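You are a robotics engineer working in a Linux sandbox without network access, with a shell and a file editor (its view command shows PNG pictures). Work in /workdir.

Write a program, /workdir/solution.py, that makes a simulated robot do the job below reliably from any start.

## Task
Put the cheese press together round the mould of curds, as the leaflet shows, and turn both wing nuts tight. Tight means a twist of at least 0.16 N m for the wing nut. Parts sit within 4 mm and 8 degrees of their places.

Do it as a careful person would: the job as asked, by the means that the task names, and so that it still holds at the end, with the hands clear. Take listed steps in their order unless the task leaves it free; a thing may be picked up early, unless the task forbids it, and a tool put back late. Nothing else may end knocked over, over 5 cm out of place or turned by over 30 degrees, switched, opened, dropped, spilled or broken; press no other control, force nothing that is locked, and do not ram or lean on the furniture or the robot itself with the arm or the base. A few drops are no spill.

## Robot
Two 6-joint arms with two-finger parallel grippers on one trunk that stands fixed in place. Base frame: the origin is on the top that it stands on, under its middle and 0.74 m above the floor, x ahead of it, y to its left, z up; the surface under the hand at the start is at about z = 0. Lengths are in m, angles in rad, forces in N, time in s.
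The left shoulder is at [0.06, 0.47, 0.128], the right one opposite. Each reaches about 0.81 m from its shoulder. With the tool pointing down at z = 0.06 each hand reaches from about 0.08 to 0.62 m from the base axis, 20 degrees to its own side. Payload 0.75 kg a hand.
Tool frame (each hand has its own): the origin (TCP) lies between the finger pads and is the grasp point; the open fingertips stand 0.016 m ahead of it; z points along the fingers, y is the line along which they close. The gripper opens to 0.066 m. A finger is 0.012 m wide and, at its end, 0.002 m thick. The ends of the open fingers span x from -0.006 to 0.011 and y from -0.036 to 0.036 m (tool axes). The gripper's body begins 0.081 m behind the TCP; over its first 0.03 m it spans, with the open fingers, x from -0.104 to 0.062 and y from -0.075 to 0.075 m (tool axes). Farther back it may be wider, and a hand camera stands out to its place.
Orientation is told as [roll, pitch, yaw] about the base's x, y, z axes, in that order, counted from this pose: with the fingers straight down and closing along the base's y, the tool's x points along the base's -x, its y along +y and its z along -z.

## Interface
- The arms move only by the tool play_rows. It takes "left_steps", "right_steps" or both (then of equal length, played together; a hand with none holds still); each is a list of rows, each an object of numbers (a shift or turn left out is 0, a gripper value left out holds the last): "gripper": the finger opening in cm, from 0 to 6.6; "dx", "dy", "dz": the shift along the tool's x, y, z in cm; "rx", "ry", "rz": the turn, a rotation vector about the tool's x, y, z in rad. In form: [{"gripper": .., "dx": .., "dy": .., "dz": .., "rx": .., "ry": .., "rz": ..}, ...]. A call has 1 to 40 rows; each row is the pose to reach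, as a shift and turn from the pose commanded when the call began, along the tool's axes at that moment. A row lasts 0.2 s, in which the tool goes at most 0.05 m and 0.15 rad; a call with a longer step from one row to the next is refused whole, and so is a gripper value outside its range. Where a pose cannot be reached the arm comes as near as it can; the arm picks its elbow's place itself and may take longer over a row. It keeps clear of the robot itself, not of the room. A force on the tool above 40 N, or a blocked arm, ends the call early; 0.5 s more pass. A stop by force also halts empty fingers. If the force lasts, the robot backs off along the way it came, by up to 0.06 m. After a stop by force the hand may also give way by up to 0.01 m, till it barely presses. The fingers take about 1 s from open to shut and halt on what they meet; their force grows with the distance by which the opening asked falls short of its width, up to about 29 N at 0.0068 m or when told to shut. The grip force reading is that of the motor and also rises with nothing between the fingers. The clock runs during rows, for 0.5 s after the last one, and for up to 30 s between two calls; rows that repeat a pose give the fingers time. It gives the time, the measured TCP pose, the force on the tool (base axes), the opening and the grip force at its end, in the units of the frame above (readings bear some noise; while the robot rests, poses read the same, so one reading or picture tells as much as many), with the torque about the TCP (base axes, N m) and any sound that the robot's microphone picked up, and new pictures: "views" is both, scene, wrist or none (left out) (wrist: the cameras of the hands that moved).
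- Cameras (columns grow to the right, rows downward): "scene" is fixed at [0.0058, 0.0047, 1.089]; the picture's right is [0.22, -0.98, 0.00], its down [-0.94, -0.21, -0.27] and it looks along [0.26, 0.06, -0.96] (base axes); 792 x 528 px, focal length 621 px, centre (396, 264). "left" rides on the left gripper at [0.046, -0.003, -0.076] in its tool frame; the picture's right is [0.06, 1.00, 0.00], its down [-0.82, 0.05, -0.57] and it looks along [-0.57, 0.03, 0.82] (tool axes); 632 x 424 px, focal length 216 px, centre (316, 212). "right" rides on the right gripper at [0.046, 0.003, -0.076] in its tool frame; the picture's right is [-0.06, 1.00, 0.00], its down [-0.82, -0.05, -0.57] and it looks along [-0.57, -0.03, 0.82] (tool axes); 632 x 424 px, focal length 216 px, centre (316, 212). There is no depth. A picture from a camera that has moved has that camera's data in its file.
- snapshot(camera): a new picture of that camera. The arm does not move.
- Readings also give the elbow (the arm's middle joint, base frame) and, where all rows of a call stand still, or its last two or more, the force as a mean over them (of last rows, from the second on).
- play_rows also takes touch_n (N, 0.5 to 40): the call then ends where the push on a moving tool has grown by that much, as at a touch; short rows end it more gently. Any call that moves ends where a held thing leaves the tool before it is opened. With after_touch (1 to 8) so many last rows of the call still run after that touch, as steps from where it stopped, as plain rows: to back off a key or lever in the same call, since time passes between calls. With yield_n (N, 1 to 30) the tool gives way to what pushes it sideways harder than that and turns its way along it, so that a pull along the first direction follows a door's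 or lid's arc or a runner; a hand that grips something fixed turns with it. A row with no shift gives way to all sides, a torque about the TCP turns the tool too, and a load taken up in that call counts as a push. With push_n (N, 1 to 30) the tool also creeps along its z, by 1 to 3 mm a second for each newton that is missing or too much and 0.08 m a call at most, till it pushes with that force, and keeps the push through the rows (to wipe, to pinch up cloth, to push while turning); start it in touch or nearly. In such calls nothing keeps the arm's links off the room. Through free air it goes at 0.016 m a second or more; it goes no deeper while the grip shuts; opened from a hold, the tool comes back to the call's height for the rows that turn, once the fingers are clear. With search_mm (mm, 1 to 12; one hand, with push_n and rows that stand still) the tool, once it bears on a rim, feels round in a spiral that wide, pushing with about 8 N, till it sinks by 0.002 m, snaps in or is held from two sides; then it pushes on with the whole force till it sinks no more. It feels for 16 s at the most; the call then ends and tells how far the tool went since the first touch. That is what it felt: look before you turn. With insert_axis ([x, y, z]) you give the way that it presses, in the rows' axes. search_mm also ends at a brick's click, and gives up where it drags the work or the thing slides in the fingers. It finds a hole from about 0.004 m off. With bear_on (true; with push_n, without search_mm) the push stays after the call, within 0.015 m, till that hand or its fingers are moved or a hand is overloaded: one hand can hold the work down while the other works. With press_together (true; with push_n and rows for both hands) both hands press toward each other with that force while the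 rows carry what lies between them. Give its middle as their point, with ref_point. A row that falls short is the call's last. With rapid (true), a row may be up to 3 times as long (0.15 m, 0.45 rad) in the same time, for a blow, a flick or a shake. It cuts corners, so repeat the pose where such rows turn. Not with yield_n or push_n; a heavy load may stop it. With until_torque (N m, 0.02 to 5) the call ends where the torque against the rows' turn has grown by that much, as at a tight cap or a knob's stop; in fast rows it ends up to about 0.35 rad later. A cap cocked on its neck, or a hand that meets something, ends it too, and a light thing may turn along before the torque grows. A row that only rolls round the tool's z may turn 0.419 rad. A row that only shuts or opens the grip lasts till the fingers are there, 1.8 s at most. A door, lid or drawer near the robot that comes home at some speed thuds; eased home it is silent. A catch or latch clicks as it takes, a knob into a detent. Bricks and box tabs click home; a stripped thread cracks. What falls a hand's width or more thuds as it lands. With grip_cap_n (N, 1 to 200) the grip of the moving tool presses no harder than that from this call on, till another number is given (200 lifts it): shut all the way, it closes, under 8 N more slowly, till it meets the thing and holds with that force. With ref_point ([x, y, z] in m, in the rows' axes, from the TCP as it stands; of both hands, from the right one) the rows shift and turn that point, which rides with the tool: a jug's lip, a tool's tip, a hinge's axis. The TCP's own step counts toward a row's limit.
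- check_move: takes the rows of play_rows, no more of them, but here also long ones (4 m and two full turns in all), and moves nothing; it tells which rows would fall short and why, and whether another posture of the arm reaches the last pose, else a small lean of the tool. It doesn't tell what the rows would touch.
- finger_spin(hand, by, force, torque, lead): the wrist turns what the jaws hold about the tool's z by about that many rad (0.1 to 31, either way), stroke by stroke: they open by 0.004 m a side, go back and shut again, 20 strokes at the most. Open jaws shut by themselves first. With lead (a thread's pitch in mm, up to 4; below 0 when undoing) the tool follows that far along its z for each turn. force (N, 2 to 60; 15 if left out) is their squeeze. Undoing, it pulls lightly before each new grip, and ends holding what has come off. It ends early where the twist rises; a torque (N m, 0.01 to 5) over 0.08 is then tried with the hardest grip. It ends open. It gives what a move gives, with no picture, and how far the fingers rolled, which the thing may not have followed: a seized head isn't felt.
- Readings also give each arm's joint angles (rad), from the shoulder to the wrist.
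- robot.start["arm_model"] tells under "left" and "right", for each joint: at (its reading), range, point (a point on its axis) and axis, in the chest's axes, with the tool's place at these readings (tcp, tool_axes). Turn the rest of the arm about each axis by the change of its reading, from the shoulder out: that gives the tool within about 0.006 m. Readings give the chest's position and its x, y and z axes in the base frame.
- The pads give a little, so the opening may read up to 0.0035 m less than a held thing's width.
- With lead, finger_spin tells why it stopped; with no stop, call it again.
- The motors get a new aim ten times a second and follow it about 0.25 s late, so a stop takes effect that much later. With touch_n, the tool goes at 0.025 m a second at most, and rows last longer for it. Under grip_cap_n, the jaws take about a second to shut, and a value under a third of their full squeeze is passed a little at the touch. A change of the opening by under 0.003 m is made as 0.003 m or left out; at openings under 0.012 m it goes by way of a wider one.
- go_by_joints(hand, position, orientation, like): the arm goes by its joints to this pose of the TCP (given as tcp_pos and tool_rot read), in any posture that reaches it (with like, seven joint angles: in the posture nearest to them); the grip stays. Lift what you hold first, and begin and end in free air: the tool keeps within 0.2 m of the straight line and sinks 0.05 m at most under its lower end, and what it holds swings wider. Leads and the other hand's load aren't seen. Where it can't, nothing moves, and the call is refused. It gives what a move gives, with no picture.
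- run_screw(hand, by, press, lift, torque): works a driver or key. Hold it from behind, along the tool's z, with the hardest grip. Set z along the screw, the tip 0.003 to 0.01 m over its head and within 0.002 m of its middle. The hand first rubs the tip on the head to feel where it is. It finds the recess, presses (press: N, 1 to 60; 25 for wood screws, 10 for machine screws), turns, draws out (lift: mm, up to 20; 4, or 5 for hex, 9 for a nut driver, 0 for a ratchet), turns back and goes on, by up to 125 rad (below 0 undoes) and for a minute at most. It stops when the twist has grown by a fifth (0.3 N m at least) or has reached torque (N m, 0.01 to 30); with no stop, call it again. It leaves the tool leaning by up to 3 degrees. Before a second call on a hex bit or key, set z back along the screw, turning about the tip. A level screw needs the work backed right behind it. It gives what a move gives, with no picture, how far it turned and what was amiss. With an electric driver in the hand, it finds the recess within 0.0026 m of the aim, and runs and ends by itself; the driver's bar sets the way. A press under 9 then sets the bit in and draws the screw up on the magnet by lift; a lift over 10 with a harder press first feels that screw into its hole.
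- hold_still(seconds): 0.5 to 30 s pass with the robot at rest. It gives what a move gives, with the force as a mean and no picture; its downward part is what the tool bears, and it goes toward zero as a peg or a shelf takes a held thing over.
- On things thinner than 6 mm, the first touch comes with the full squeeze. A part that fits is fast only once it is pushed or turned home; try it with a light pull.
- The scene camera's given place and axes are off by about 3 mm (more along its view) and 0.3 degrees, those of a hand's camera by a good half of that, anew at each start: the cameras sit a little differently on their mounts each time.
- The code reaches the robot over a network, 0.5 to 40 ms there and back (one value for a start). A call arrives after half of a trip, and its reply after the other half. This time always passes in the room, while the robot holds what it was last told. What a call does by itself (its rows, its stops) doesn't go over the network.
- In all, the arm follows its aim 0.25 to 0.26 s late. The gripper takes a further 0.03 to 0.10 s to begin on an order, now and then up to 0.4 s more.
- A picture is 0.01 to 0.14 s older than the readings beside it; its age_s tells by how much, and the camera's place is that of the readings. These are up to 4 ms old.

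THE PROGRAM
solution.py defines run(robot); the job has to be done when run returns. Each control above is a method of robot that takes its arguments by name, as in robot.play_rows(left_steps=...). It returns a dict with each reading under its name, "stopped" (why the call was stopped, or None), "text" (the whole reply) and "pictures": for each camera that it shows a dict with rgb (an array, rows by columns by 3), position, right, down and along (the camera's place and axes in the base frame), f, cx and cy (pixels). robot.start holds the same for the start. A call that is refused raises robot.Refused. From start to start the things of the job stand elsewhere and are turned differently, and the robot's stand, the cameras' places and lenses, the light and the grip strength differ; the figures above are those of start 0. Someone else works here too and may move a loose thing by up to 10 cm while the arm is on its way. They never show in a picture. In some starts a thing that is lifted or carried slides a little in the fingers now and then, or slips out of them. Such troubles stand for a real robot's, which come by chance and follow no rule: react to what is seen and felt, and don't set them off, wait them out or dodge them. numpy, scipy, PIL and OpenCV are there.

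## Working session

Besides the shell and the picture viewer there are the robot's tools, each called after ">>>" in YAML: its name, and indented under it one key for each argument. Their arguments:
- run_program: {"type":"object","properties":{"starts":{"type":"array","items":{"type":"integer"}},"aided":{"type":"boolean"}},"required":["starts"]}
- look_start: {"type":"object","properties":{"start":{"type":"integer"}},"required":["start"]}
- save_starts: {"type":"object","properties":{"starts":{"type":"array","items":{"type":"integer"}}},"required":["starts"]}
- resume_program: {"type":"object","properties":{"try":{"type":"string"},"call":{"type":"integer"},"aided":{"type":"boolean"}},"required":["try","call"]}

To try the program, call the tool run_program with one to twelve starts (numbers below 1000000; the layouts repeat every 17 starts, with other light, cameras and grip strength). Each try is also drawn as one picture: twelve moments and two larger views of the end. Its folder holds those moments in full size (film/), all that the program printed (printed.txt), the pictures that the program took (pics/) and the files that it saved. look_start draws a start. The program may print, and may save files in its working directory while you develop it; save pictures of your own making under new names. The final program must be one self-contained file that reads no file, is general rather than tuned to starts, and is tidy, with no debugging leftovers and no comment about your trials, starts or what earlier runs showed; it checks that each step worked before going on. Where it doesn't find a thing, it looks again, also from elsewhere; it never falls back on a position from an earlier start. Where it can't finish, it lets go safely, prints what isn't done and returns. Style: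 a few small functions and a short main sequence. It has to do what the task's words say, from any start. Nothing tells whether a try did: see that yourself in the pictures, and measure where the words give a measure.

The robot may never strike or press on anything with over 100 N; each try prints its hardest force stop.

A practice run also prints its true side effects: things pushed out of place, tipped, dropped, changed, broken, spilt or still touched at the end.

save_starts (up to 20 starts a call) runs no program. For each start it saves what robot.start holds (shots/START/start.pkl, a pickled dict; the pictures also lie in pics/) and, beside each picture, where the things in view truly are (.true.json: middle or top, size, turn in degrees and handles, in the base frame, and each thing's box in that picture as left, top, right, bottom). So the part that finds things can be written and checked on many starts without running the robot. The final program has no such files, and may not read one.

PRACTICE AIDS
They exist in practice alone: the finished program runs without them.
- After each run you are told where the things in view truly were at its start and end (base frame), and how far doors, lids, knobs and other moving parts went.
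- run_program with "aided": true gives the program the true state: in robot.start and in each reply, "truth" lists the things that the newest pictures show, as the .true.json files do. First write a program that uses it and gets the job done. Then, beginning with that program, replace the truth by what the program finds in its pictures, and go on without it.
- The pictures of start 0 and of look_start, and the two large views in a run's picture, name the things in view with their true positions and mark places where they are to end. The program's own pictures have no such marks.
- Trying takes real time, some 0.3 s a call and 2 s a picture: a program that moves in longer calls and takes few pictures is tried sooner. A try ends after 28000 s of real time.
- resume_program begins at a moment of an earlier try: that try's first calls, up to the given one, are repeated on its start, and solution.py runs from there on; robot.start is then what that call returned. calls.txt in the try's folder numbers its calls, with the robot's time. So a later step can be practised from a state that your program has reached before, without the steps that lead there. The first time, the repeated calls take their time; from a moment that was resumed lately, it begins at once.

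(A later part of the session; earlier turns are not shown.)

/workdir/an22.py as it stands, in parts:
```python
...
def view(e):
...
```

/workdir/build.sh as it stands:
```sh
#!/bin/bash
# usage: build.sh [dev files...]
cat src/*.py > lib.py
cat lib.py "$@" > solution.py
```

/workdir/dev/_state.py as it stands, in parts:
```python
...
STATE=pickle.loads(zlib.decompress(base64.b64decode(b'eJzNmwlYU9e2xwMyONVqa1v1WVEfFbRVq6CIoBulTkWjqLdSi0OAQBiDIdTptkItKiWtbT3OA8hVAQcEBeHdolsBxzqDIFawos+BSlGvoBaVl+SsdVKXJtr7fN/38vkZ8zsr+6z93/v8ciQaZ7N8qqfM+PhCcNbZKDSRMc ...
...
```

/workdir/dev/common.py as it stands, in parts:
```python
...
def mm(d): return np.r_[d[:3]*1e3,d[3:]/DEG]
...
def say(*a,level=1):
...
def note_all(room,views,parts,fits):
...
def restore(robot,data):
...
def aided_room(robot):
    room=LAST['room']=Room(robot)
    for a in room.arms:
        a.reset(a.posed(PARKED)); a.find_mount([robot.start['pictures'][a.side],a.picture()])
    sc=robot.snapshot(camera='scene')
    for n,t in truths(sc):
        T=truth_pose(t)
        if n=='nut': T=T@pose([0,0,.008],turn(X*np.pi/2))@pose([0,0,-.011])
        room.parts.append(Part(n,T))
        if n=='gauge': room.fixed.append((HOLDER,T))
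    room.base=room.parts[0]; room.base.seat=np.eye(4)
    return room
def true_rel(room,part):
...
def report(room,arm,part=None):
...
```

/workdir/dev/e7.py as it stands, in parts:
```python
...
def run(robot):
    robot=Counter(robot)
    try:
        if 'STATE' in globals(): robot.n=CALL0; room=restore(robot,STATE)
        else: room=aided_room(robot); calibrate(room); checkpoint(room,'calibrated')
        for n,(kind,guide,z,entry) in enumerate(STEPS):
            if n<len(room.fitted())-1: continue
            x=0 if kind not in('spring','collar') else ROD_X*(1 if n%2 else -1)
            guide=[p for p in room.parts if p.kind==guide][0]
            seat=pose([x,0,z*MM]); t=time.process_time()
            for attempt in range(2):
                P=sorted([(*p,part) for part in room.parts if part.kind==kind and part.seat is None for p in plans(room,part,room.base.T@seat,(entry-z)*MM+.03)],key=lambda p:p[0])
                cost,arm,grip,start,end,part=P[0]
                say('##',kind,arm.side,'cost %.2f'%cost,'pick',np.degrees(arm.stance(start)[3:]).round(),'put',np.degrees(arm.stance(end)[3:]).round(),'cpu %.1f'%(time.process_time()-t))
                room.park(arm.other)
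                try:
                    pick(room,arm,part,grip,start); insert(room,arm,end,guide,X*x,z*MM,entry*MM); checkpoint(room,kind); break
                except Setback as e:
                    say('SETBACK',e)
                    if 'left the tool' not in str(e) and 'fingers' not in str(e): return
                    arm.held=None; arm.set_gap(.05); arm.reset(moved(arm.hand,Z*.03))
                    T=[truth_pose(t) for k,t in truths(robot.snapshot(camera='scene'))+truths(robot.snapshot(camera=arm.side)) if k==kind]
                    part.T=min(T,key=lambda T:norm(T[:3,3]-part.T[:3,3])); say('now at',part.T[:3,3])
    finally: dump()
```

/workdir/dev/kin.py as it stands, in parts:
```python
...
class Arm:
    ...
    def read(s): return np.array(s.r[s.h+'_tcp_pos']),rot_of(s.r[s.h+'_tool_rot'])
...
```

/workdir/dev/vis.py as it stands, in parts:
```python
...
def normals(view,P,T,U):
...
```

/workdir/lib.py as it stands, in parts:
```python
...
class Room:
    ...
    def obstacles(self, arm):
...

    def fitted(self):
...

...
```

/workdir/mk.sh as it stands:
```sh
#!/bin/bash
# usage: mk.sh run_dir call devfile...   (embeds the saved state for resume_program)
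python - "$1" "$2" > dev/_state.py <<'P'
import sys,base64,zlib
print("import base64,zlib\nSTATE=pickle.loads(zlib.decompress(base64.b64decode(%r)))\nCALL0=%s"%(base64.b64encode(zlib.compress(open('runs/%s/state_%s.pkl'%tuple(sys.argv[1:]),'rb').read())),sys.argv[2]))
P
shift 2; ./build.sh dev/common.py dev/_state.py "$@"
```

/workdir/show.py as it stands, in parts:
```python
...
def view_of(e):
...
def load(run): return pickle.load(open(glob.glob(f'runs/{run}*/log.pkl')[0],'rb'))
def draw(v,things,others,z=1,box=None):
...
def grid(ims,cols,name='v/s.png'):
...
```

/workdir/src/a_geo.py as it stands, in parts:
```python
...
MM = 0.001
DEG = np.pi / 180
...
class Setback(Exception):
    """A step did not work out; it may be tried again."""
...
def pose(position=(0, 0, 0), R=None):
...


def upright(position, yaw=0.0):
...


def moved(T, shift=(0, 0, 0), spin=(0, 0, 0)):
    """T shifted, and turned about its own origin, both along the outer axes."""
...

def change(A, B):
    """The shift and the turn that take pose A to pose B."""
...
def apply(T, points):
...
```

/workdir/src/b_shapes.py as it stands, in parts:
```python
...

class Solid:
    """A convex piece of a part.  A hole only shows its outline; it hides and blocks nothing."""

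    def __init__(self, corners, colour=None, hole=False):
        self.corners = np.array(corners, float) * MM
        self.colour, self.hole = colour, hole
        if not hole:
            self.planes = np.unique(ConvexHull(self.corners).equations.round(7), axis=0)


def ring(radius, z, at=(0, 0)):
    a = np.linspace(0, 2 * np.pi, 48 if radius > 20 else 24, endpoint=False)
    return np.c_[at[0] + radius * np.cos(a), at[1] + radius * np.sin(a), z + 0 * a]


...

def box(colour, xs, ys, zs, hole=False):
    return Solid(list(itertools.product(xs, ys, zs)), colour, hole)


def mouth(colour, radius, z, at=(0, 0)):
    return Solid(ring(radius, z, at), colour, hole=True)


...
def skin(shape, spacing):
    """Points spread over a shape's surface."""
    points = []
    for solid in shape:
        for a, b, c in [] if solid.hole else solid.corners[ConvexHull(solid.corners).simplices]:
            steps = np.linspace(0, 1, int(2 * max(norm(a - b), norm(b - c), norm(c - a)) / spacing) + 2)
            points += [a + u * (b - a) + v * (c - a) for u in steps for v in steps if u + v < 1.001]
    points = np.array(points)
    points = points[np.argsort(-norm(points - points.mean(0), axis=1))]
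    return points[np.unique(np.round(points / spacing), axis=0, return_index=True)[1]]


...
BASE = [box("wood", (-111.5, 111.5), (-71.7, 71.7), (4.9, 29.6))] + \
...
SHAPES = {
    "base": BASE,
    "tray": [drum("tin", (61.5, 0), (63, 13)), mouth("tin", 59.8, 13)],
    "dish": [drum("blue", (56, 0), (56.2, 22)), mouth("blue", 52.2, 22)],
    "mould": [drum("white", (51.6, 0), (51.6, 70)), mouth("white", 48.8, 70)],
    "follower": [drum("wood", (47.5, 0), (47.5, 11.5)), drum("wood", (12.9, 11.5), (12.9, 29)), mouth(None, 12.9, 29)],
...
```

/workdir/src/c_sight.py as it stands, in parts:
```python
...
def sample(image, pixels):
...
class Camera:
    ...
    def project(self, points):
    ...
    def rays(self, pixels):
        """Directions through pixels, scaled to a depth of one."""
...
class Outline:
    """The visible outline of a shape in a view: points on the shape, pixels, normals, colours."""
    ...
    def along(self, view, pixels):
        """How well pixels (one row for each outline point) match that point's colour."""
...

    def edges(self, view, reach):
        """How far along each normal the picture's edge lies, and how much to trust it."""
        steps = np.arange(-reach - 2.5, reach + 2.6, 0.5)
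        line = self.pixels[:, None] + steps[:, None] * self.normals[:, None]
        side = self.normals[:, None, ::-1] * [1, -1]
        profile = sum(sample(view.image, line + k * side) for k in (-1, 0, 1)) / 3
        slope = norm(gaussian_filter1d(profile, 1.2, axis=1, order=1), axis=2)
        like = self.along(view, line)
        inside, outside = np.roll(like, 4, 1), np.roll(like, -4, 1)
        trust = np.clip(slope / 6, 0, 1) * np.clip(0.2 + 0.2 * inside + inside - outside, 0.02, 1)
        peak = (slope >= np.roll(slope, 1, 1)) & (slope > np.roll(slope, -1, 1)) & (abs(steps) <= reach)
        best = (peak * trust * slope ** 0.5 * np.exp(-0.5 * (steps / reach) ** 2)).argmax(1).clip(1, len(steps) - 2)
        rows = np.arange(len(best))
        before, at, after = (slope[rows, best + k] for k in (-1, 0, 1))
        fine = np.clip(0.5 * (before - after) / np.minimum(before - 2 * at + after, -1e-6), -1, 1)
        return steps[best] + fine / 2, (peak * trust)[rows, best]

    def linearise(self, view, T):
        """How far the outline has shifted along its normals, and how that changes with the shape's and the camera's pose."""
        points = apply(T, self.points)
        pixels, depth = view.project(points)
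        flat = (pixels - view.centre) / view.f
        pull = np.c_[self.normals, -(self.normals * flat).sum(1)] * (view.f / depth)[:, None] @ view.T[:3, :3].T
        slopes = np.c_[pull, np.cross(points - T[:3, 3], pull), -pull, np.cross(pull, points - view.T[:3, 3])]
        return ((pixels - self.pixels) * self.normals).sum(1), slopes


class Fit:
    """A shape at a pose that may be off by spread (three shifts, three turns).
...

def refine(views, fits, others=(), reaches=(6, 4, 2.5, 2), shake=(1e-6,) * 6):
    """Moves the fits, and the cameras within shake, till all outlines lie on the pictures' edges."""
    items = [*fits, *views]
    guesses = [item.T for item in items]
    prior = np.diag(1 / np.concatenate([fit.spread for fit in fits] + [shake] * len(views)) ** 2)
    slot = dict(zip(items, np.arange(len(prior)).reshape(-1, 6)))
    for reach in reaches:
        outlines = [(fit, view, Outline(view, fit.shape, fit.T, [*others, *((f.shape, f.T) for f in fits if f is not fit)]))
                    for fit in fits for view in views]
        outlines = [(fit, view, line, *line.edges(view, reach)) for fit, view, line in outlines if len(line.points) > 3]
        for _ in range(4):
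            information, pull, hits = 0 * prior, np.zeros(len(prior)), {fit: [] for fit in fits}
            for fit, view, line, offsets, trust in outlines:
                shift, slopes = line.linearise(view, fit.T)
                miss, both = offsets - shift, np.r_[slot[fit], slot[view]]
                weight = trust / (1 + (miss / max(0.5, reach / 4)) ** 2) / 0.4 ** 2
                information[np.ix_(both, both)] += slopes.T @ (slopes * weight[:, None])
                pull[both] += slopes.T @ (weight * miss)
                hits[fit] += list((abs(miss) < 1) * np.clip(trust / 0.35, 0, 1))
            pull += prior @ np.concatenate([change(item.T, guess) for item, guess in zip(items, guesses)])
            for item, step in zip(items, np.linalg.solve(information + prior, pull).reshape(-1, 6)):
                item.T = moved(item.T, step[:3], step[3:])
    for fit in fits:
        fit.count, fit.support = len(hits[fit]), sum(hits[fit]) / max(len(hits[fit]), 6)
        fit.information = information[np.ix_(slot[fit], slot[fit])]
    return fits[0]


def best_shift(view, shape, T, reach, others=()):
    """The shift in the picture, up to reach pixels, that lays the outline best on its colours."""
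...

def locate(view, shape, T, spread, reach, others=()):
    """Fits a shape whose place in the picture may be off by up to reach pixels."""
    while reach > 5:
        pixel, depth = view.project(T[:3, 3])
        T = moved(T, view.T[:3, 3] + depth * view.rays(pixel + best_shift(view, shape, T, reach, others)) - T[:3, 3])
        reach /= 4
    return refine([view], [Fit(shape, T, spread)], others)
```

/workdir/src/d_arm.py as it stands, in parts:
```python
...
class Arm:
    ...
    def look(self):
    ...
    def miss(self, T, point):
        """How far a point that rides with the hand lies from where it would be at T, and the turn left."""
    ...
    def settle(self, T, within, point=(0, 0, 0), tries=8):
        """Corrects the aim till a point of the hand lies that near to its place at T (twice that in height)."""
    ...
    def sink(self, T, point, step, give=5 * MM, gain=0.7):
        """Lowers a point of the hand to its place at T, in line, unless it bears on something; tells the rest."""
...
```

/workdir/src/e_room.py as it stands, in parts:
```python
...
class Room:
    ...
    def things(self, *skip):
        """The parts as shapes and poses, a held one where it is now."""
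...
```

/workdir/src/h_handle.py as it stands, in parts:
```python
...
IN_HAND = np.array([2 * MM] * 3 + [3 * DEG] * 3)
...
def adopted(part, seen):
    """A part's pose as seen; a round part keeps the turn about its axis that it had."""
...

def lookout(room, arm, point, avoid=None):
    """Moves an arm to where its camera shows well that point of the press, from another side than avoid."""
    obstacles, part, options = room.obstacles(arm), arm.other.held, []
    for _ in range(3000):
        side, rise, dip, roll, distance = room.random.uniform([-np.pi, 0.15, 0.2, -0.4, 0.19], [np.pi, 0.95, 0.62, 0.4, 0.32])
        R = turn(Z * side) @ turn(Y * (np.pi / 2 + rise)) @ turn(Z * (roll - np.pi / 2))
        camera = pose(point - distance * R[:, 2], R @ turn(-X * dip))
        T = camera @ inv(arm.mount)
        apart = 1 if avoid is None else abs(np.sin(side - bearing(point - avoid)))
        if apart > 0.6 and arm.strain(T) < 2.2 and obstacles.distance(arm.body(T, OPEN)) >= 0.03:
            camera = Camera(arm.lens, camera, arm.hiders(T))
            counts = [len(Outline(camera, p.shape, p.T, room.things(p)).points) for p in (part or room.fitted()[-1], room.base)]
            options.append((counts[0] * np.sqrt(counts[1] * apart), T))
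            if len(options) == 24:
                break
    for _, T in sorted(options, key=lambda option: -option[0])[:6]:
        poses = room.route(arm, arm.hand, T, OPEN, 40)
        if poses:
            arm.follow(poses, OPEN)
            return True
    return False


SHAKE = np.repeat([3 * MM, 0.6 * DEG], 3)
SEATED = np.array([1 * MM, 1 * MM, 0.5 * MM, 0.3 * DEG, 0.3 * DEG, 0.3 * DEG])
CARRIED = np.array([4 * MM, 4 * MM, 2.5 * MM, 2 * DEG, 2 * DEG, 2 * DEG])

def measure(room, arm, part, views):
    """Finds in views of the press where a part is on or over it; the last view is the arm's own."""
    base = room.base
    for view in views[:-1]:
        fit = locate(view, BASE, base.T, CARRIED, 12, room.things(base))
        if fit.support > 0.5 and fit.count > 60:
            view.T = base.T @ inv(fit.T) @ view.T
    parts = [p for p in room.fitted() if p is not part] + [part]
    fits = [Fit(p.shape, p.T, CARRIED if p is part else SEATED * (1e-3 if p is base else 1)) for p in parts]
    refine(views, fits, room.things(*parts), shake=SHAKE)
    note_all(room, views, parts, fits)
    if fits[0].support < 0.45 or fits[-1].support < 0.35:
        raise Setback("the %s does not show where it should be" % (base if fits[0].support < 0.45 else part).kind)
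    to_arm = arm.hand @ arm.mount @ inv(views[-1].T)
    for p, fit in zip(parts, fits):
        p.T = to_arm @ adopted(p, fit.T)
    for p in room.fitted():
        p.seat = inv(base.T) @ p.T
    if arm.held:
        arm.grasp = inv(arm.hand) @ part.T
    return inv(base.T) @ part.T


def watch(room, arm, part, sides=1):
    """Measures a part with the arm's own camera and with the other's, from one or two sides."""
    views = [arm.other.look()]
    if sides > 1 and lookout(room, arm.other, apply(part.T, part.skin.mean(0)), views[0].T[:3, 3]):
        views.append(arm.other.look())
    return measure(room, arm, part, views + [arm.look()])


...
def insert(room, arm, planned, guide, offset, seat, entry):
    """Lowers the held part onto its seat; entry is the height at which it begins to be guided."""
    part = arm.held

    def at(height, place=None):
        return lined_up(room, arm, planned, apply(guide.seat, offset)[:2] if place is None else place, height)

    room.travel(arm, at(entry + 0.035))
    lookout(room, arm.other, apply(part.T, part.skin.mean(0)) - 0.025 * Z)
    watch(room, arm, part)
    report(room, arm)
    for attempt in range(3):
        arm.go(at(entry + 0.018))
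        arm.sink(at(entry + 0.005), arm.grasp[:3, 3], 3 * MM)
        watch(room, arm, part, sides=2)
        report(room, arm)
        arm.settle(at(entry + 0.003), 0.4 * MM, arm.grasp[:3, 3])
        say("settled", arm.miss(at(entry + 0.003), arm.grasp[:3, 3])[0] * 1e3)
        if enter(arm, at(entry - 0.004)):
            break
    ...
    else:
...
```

View /workdir/v/s.png

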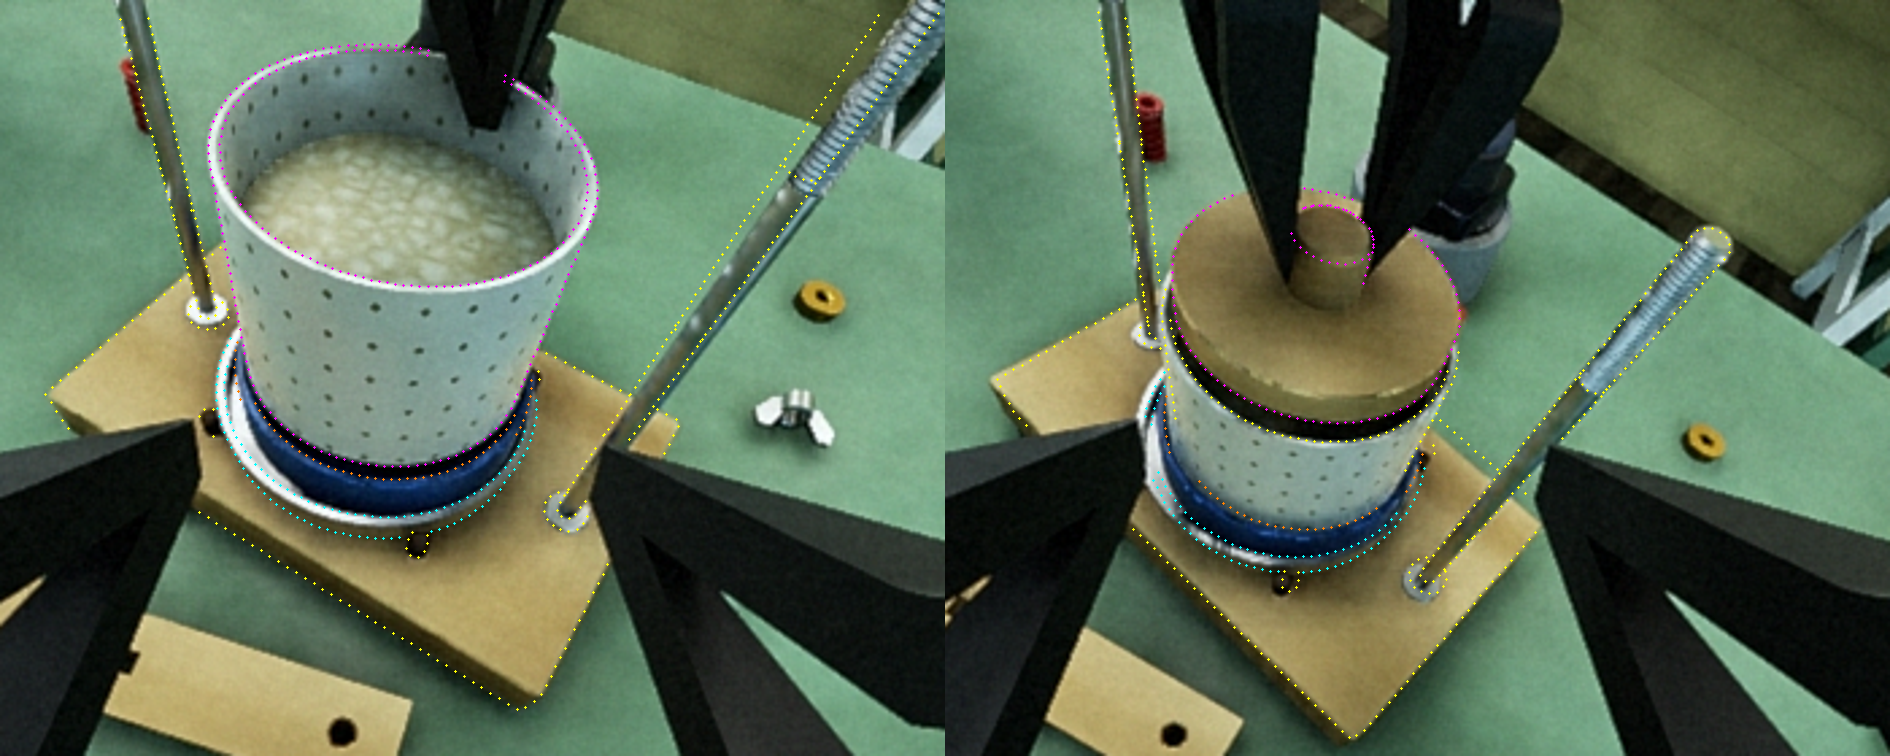

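```bash
cd /workdir && python - <<'E'
s=open('src/b_shapes.py').read()
a=s.index("class Solid:"); b=s.index("def ring(")
s=s[:a]+'''FACE, HOLE = 1, -1


class Solid:
    """A convex piece of a part.  A flat one, a FACE or a HOLE, shows its outline but hides nothing."""

    def __init__(self, corners, colour=None, flat=0):
        self.corners = np.array(corners, float) * MM
        self.colour, self.flat = colour, flat
        if not flat:
            self.planes = np.unique(ConvexHull(self.corners).equations.round(7), axis=0)


'''+s[b:]
s=s.replace("def box(colour, xs, ys, zs, hole=False):\n    return Solid(list(itertools.product(xs, ys, zs)), colour, hole)","def box(colour, xs, ys, zs, flat=0):\n    return Solid(list(itertools.product(xs, ys, zs)), colour, flat)")
s=s.replace("colour, hole=True)\n","colour, HOLE)\n\n\ndef face(colour, radius, z):\n    return Solid(ring(radius, z), colour, FACE)\n")
s=s.replace("solid.hole","solid.flat").replace("hole=True","HOLE")
s=s.replace('BASE = [box("wood", (-111.5, 111.5), (-71.7, 71.7), (4.9, 29.6))] + \\','BASE = [box(None, (-111.5, 111.5), (-71.7, 71.7), (4.9, 29.6)), box("wood", (-111.5, 111.5), (-71.7, 71.7), (29.6,), FACE)] + \\')
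s+='''LEAFLET = [box(None, (z / 2 - 30, 195), (-212, 212), (0, z)) for z in (60, 110, 160, 210, 268)]
'''
open('src/b_shapes.py','w').write(s)
s=open('src/c_sight.py').read()
s=s.replace("solid.hole","solid.flat").replace("holes","flats").replace("(flats > 0))","(flats != 0))").replace("np.where(flats[seen] > 0, -1, 1)","np.where(flats[seen] == HOLE, -1, 1)")
a=s.index("    def edges(self"); b=s.index("    def linearise")
s=s[:a]+'''    def scan(self, view, reach):
        """Steps along each normal, the picture's slope there and, at its peaks, how much each looks like the edge."""
        steps = np.arange(-reach - 2.5, reach + 2.6, 0.5)
        line = self.pixels[:, None] + steps[:, None] * self.normals[:, None]
        side = self.normals[:, None, ::-1] * [1, -1]
        profile = sum(sample(view.image, line + k * side) for k in (-1, 0, 1)) / 3
        slope = norm(gaussian_filter1d(profile, 1.2, axis=1, order=1), axis=2)
        like = self.along(view, line)
        inside, outside = np.roll(like, 4, 1), np.roll(like, -4, 1)
        trust = np.clip(slope / 6, 0, 1) * np.clip(0.2 + 0.2 * inside + inside - outside, 0.02, 1)
        trust[self.colours == None] *= 2
        peak = (slope >= np.roll(slope, 1, 1)) & (slope > np.roll(slope, -1, 1)) & (abs(steps) <= reach)
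        return steps, slope, peak * trust

    def edges(self, view, reach):
        """How far along each normal the picture's edge lies, and how much to trust it."""
        steps, slope, trust = self.scan(view, reach)
        best = (trust * slope ** 0.5 * np.exp(-0.5 * (steps / reach) ** 2)).argmax(1).clip(1, len(steps) - 2)
        rows = np.arange(len(best))
        before, at, after = (slope[rows, best + k] for k in (-1, 0, 1))
        fine = np.clip(0.5 * (before - after) / np.minimum(before - 2 * at + after, -1e-6), -1, 1)
        return steps[best] + fine / 2, trust[rows, best]

'''+s[b:]
s=s.replace("reaches=(6, 4, 2.5, 2), shake","reaches=(2.5, 2, 1.5), shake")
a=s.index("def locate(")
s=s[:a]+'''def search(views, fit, others=(), reach=9):
    """Moves a fit to where, among many poses within its spread, most of its outline meets edges."""
    lines = [(view, Outline(view, fit.shape, fit.T, others)) for view in views]
    lines = [(view, line) for view, line in lines if len(line.points) > 3]
    if not lines:
        return
    peaks = np.vstack([line.scan(view, reach)[2] for view, line in lines]) ** 0.5
    slopes = np.vstack([line.linearise(view, fit.T)[1][:, :6] for view, line in lines]) * fit.spread
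    steps, rows = np.arange(peaks.shape[1]), np.arange(len(peaks))
    random, best = np.random.default_rng(0), np.zeros((1, 6))
    for blur in (4, 2.8, 2, 1.6, 1.3, 1, 0.8, 0.7, 0.6):
        worth = (peaks[:, None] * np.exp(-0.5 * ((steps[:, None] - steps) / 2 / min(blur, 1.6)) ** 2).astype(np.float32)).max(2)
        scatter = np.linalg.cholesky(inv(np.eye(6) + 3 * slopes.T @ slopes / len(rows) / blur ** 2))
        tried = np.vstack([best, best[random.integers(len(best), size=1200)] + random.normal(size=(1200, 6)) @ scatter.T])
        at = np.clip(np.rint(2 * tried @ slopes.T + steps.mean()), 0, steps[-1]).astype(int)
        best = tried[np.argsort(0.002 * (tried ** 2).sum(1) - worth[rows, at].mean(1))[:int(40 * blur)]]
    fit.T = moved(fit.T, *np.split(best[0] * fit.spread, 2))


def locate(view, shape, T, spread, reach, others=()):
    """Fits a shape whose place in the picture may be off by up to reach pixels."""
    while reach > 8:
        pixel, depth = view.project(T[:3, 3])
        T = moved(T, view.T[:3, 3] + depth * view.rays(pixel + best_shift(view, shape, T, reach, others)) - T[:3, 3])
        reach /= 4
    fit = Fit(shape, T, spread)
    search([view], fit, others)
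    return refine([view], [fit], others)


'''
open('src/c_sight.py','w').write(s)
for f in ('src/e_room.py','dev/common.py'):
    s=open(f).read().replace(".hole",".flat"); open(f,'w').write(s)
E
./build.sh; cat > an31.py <<'E'
from show import *
import time
L=load('014'); ims=[]; rng=np.random.default_rng(1)
for i,j in ((2,1),(7,1),(9,0),(12,1),(17,1),(19,0)):
    e=L[i]; v=view_of(e['views'][j]); things=[(SHAPES[k],T) for k,G,T in e['fits']]; oth=[(SHAPES[k],T) for k,T in e['others']]
    R=[]; t=time.time()
    for k in range(8):
        d=rng.normal(size=6)*([.003]*3+[.015]*3)
        f=locate(v,BASE,moved(things[0][1],d[:3],d[3:]),np.array([.005]*3+[.03]*3),12,oth+things[1:]); R.append((f.support,f.count,*change(things[0][1],f.T)*[1e3,1e3,1e3,57,57,57],f))
    R.sort(key=lambda r:-r[0]); A=np.array([r[:-1] for r in R]); print(i,'sup',A[:,0],'n',A[0,1],'best',A[0,2:],'sd',A[:,2:].std(0),'%.2fs'%((time.time()-t)/8))
    ims.append(draw(v,[(BASE,R[0][-1].T)],oth+things[1:],1.6,(120,0,520,280)))
grid(ims,3)
E
python an31.py
```

```text
2 sup [0.93 0.93 0.93 0.93 0.93 0.93 0.93 0.92] n 452.0 best [ 0.09  0.07 -0.17  0.15  0.18 -0.03] sd [0.   0.   0.01 0.   0.01 0.  ] 0.18s
7 sup [0.88 0.88 0.88 0.88 0.88 0.88 0.88 0.88] n 477.0 best [ 5.99 -0.59  1.22 -0.33  1.57  0.19] sd [0. 0. 0. 0. 0. 0.] 0.18s
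9 sup [0.87 0.87 0.87 0.87 0.87 0.87 0.87 0.86] n 503.0 best [ 1.85 -0.09  0.89 -0.17  1.87  0.64] sd [0.   0.   0.   0.01 0.   0.  ] 0.19s
12 sup [0.89 0.89 0.89 0.89 0.89 0.89 0.88 0.76] n 466.0 best [-0.54 -0.03 -0.55 -0.83  1.04  0.19] sd [0.34 0.01 0.24 0.29 0.34 0.12] 0.16s
17 sup [0.92 0.92 0.91 0.91 0.91 0.91 0.91 0.91] n 440.0 best [ 5.95 -0.48 -0.01 -0.16 -2.19 -0.59] sd [0.1  0.03 0.11 0.02 0.08 0.02] 0.14s
19 sup [0.93 0.93 0.93 0.93 0.92 0.92 0.92 0.78] n 438.0 best [ 5.57 -0.48  0.41  0.06  0.22 -0.32] sd [0.77 0.18 1.44 0.08 0.6  0.01] 0.15s
```

View /workdir/v/s.png

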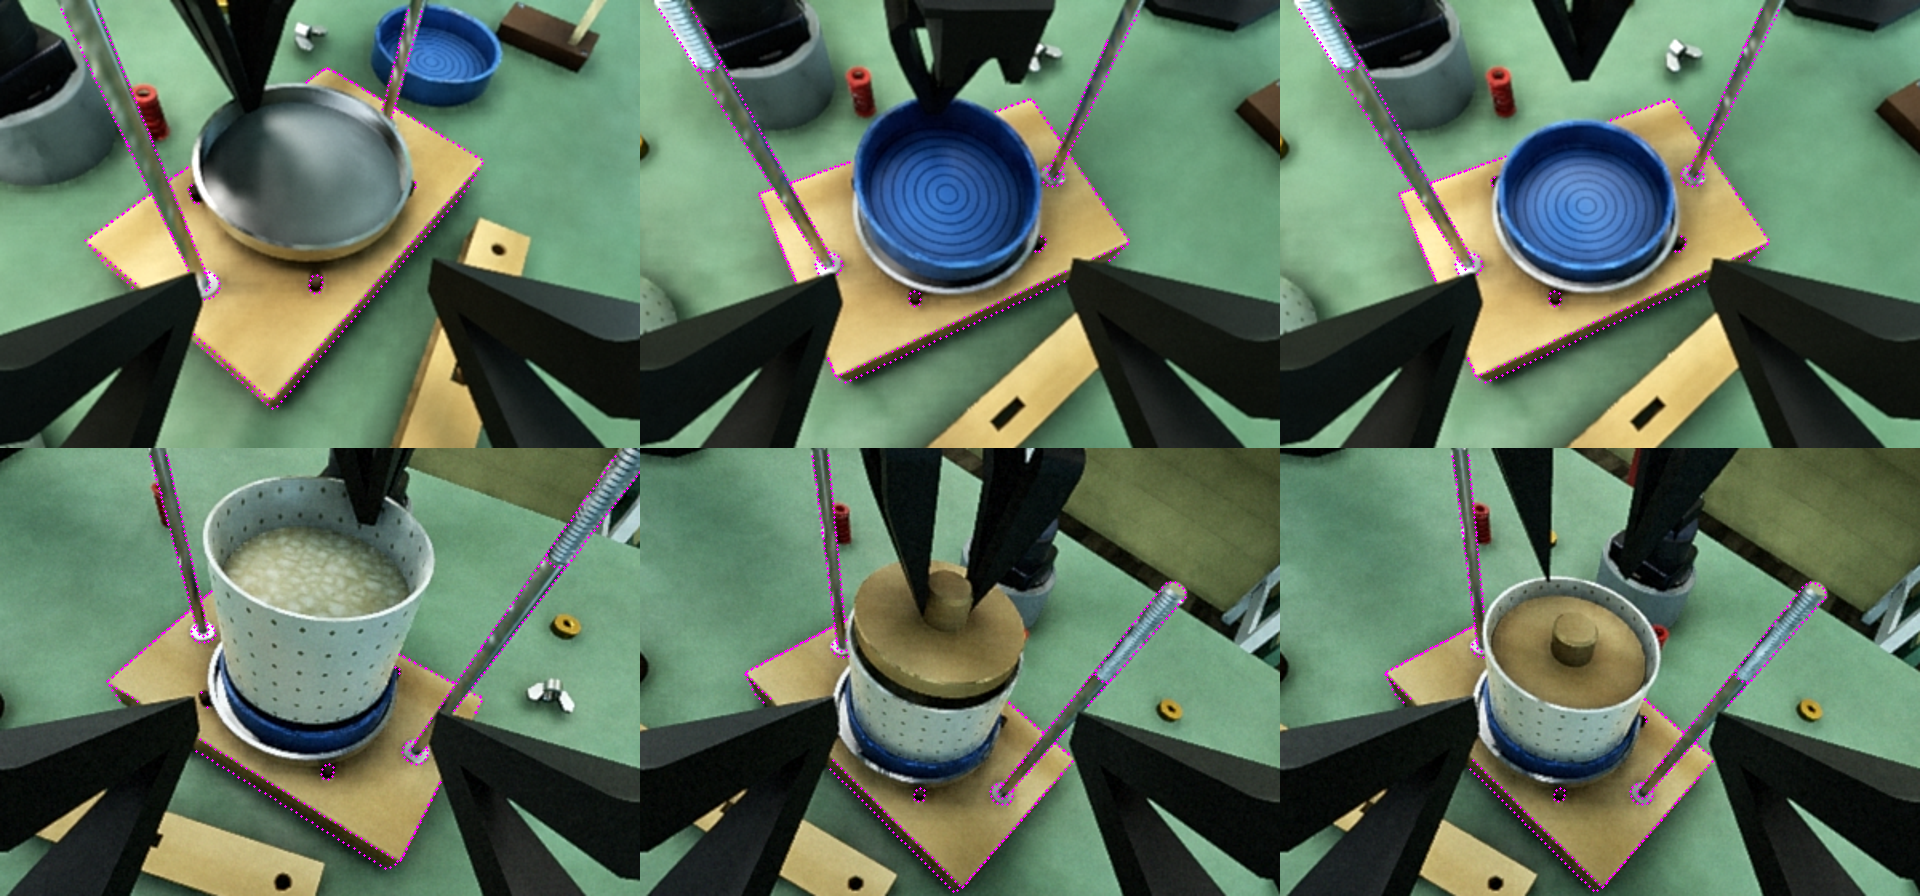

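```bash
cd /workdir && python - <<'E'
s=open('src/h_handle.py').read()
a=s.index("def measure("); b=s.index("def watch(")
s=s[:a]+'''def measure(room, arm, part, own, views):
    """Finds where a part is on or over the base, from the arm's own view and the other arm's views."""
    base, parts = room.base, [p for p in room.fitted() if p is not part] + [part]
    for view in list(views):
        fit = locate(view, BASE, base.T, ROUGH, 12, room.things(base))
        view.T = base.T @ inv(fit.T) @ view.T
        say("   base in view", mm(change(base.T, fit.T)), "%.2f/%d" % (fit.support, fit.count), level=2)
        if fit.support < 0.6 or fit.count < 100:
            views.remove(view)
    if not views:
        raise Setback("the base does not show where it should be")
    near = adopted(part, locate(own, part.shape, part.T, IN_HAND, 12, room.things(part)).T)
    fits = [Fit(p.shape, p.T, SEATED * (1e-3 if p is base else 1)) for p in parts[:-1]] + [Fit(part.shape, near, CARRIED)]
    for p, fit in zip(parts[1:], fits[1:]):
        search(views, fit, room.things(p))
    own.T = adopted(part, fits[-1].T) @ inv(near) @ own.T
    refine(views + [own], fits, room.things(*parts), shake=SHAKE)
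    note_all(room, views + [own], parts, fits)
    if fits[-1].support < 0.35:
        raise Setback("the %s does not show where it should be" % part.kind)
    to_arm = arm.hand @ arm.mount @ inv(own.T)
    say("   to arm", mm(change(fits[-1].T, to_arm @ fits[-1].T)), level=2)
    for p, fit in zip(parts, fits):
        p.T = to_arm @ adopted(p, fit.T)
    for p in room.fitted():
        p.seat = inv(base.T) @ p.T
    if arm.held:
        arm.grasp = inv(arm.hand) @ part.T
    return inv(base.T) @ part.T


'''+s[b:]
s=s.replace("SEATED = np.array([1 * MM, 1 * MM, 0.5 * MM,","ROUGH = np.repeat([5 * MM, 1.7 * DEG], 3)\nSEATED = np.array([1.5 * MM, 1.5 * MM, 0.5 * MM,")
s=s.replace("    return measure(room, arm, part, views + [arm.look()])","    return measure(room, arm, part, arm.look(), views)")
s=s.replace("def lookout(room, arm, point, avoid=None):","def lookout(room, arm, part, avoid=None):")
s=s.replace("well that point of the press,","well a part on or over the press,")
s=s.replace("    obstacles, part, options = room.obstacles(arm), arm.other.held, []\n","    obstacles, options = room.obstacles(arm), []\n    point = apply(part.T, part.skin.mean(0)) - 0.01 * Z\n")
s=s.replace("(part or room.fitted()[-1], room.base)","(part, room.base)")
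s=s.replace("lookout(room, arm.other, apply(part.T, part.skin.mean(0)), views[0].T[:3, 3])","lookout(room, arm.other, part, views[0].T[:3, 3])")
s=s.replace("lookout(room, arm.other, apply(part.T, part.skin.mean(0)) - 0.025 * Z)","lookout(room, arm.other, part)")
s=s.replace("""        arm.sink(at(entry + 0.005), arm.grasp[:3, 3], 3 * MM)
        watch(room, arm, part, sides=2)
        report(room, arm)
        arm.settle(at(entry + 0.003), 0.4 * MM, arm.grasp[:3, 3])
        say("settled", arm.miss(at(entry + 0.003), arm.grasp[:3, 3])[0] * 1e3)
""","""        arm.sink(at(entry + 0.007), arm.grasp[:3, 3], 3 * MM)
        height = np.clip(watch(room, arm, part, sides=2)[2, 3] - 0.001, entry + 0.002, entry + 0.004)
        report(room, arm)
        arm.settle(at(height), 0.4 * MM, arm.grasp[:3, 3])
        say("settled", arm.miss(at(height), arm.grasp[:3, 3])[0] * 1e3)
""")
open('src/h_handle.py','w').write(s)
s=open('dev/common.py').read()
s=s.replace("    room.base=room.parts[0]; room.base.seat=np.eye(4)\n    return room","    room.base=room.parts[0]; room.base.seat=np.eye(4); add_leaflet(room,sc)\n    return room")
s+='''def add_leaflet(room,r):
    for t in r['truth']:
        if t['name']=='leaflet': room.fixed.append((LEAFLET,upright([*t['centre'][:2],0],t['yaw']*DEG+np.pi/2)@pose([-.096,0,0])))
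'''
open('dev/common.py','w').write(s)
s=open('dev/e7.py').read()
s=s.replace("room=restore(robot,STATE)\n","room=restore(robot,STATE); len(room.fixed)<5 and add_leaflet(room,robot.snapshot(camera='scene'))\n")
s=s.replace("and 'fingers' not in str(e)","and 'fingers' not in str(e) and 'where it was' not in str(e)")
open('dev/e7.py','w').write(s)
E
./mk.sh 010_start14 53 dev/e7.py && python -c "import solution"
```

```text
(no output)
```

>>> resume_program:
  try: "010_start14"
  call: 53
  aided: true

```text
start 14: the program ran to its end; ended at 230 s after 70 calls; force stops 0; side effects: cp stand is still touched; picture: runs/015_start14/film.png
truly, at the start (base frame, m): cheese press base middle [0.205, 0.041, 0.1], turned -97.0 degrees; drip tray middle [0.373, 0.204, 0.007], turned -91.0 degrees; draining dish middle [0.202, 0.266, 0.011], turned -88.0 degrees; curd mould middle [0.146, -0.204, 0.035], turned -7.0 degrees; wooden follower middle [0.308, -0.406, 0.015], turned -114.0 degrees; pusher block middle [0.315, -0.169, 0.017], turned -9.0 degrees; pressure bar middle [0.339, -0.002, 0.01], turned -83.0 degrees; pressure gauge middle [0.305, 0.375, 0.036], turned -90.0 degrees; press spring middle [0.061, 0.053, 0.015], turned 67.0 degrees; brass collar middle [-0.001, 0.223, 0.004], turned 152.0 degrees; press spring middle [0.058, -0.172, 0.015], turned -69.0 degrees; brass collar middle [0.006, -0.127, 0.004], turned -168.0 degrees; wing nut middle [0.096, 0.22, 0.008], turned 95.0 degrees; wing nut middle [0.196, -0.367, 0.008], turned -16.0 degrees; leaflet middle [0.593, -0.007, 0.133], turned -90.0 degrees; dairy towel middle [0.58, -0.37, 0.008], turned -82.0 degrees
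truly, at the end (base frame, m): cheese press base middle [0.205, 0.041, 0.1], turned -97.0 degrees; drip tray middle [0.205, 0.04, 0.037], turned -168.0 degrees; draining dish middle [0.203, 0.039, 0.079], turned -83.0 degrees; curd mould middle [0.146, -0.204, 0.035], turned -7.0 degrees; wooden follower middle [0.308, -0.406, 0.015], turned -114.0 degrees; pusher block middle [0.315, -0.169, 0.017], turned -9.0 degrees; pressure bar middle [0.339, -0.002, 0.01], turned -83.0 degrees; pressure gauge middle [0.305, 0.375, 0.036], turned -90.0 degrees; press spring middle [0.061, 0.053, 0.015], turned 67.0 degrees; brass collar middle [-0.001, 0.223, 0.004], turned 152.0 degrees; press spring middle [0.058, -0.172, 0.015], turned -69.0 degrees; brass collar middle [0.006, -0.127, 0.004], turned -168.0 degrees; wing nut middle [0.096, 0.22, 0.008], turned 95.0 degrees; wing nut middle [0.196, -0.367, 0.008], turned -16.0 degrees; leaflet middle [0.593, -0.007, 0.133], turned -90.0 degrees
## tray left cost 1.93 pick [18.  4.  0.] put [-34.   4.   0.] cpu 0.9
[0] pick tray: moved [ 0.62  2.43  0.82 -0.04  0.01  0.67] sup 0.87 n 218
at grasp [ 2.05 -0.92  1.67 -0.23 -0.4   0.42]
gap 0.0023 0.003
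lifted, gap 0.0023 force [ 0.5 -0.5 -7.1]
[1] 2 views bas 0.81/457 tra 0.56/389 moved [ 0.78  4.89 -2.36 -0.12 -0.57 -2.18]
   believed [ -5.4   0.7  66.7   0.8  -1.4 -74.8] true [ -4.2   1.5  66.   82.  -72. ]
[2] 3 views bas 0.86/877 tra 0.62/610 moved [ 0.28 -1.94  1.94 -0.27  1.56  0.42]
   believed [  0.9   0.2  47.   -0.4   1.5 -74.9] true [  1.    0.1  44.   61.  -72. ]
settled [-0.03 -0.34  0.14]
entered [-1.28 -1.01 32.57]
[3] 2 views bas 0.85/482 tra 0.63/336 moved [ 0.18  3.73  0.38 -3.63  1.73 -0.42]
   believed [ -3.4  -0.4  31.4  -3.9   1.2 -74.9] true [  1.    0.1  30.   44.  -71. ]
[4] 2 views bas 0.80/550 tra 0.74/487 moved [-1.4  -5.09  4.73 -2.21  1.12 -1.56]
   believed [  1.6  -1.   36.3  -6.2   2.2 -75. ] true [  1.    0.1  30.   43.  -71. ]
== checkpoint tray call 104
## dish left cost 2.26 pick [-42.   0.   0.] put [-17.   4.  -6.] cpu 0.9
[5] pick dish: moved [0.47 1.41 0.86 0.14 0.48 1.47] sup 0.97 n 250
at grasp [-0.56 -0.18  0.44  0.11  0.04 -0.42]
gap 0.003 0.0035
lifted, gap 0.003 force [ 0.1  0.  -6.2]
SETBACK the base does not show where it should be
```

```bash
cd /workdir && tail -8 runs/015_start14/all.txt | cut -c1-150; grep "base in view\|to arm" runs/015_start14/all.txt; python - <<'E'
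from show import *
fs=sorted(glob.glob('runs/015_start14/pics/*.png'))[-2:]; print(fs)
L=load('015'); ims=[cv2.imread(f)[...,::-1] for f in fs]
for i,j in ((2,0),(2,1),(4,0),(4,1)):
    e=L[i]; v=view_of(e['views'][j]); things=[(SHAPES[k],T) for k,G,T in e['fits']]; oth=[(SHAPES[k],T) for k,T in e['others']]
    c=v.project(things[-1][1][:3,3])[0].astype(int); h=np.array([105,70])*(1 if j<1 or i==2 else 1.5); c=c.clip(h,v.size-h)
    ims.append(draw(v,things,oth,316/h[0],tuple(np.r_[c-h,c+h].astype(int))))
grid(ims,3)
E
```

```text
   sink [-1.07  0.11 -4.86] lag 0.6 free 2.3 [ 0.5 -1.7  3.3]
   sink [-0.38 -0.27 -2.22] lag 1.0 free 2.3 [ 0.5 -2.   4.6]
   sink [-0.82  0.1  -0.07] lag 1.1 free 2.3 [ 0.9 -1.1  3.7]
at grasp [-0.56 -0.18  0.44  0.11  0.04 -0.42]
gap 0.003 0.0035
lifted, gap 0.003 force [ 0.1  0.  -6.2]
   base in view [-2.49 -3.72 -3.24  0.03 -0.15 -0.13] 0.51/384
SETBACK the base does not show where it should be
   base in view [ 1.04 -0.29 -0.28  0.23  0.1  -0.14] 0.86/401
   to arm [ 3.85 -1.89 -1.45 -1.19  1.12  0.66]
   base in view [-1.54  3.01  0.95  1.43 -1.03 -0.87] 0.88/444
   base in view [-1.95  2.06  0.85  1.64 -1.12 -0.68] 0.90/402
   to arm [-0.05  1.92 -2.21 -0.   -1.66 -0.13]
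   base in view [-3.31  0.19  3.12  1.63  0.54 -0.5 ] 0.90/445
   to arm [-0.02 -3.48 -0.22  3.18 -2.1  -0.11]
   base in view [-4.38  1.97  3.43 -1.54  2.66 -0.38] 0.89/463
   to arm [-2.86  4.97 -1.9   4.03 -0.45 -0.25]
   base in view [-2.49 -3.72 -3.24  0.03 -0.15 -0.13] 0.51/384
['runs/015_start14/pics/150_right.png', 'runs/015_start14/pics/151_left.png']
```

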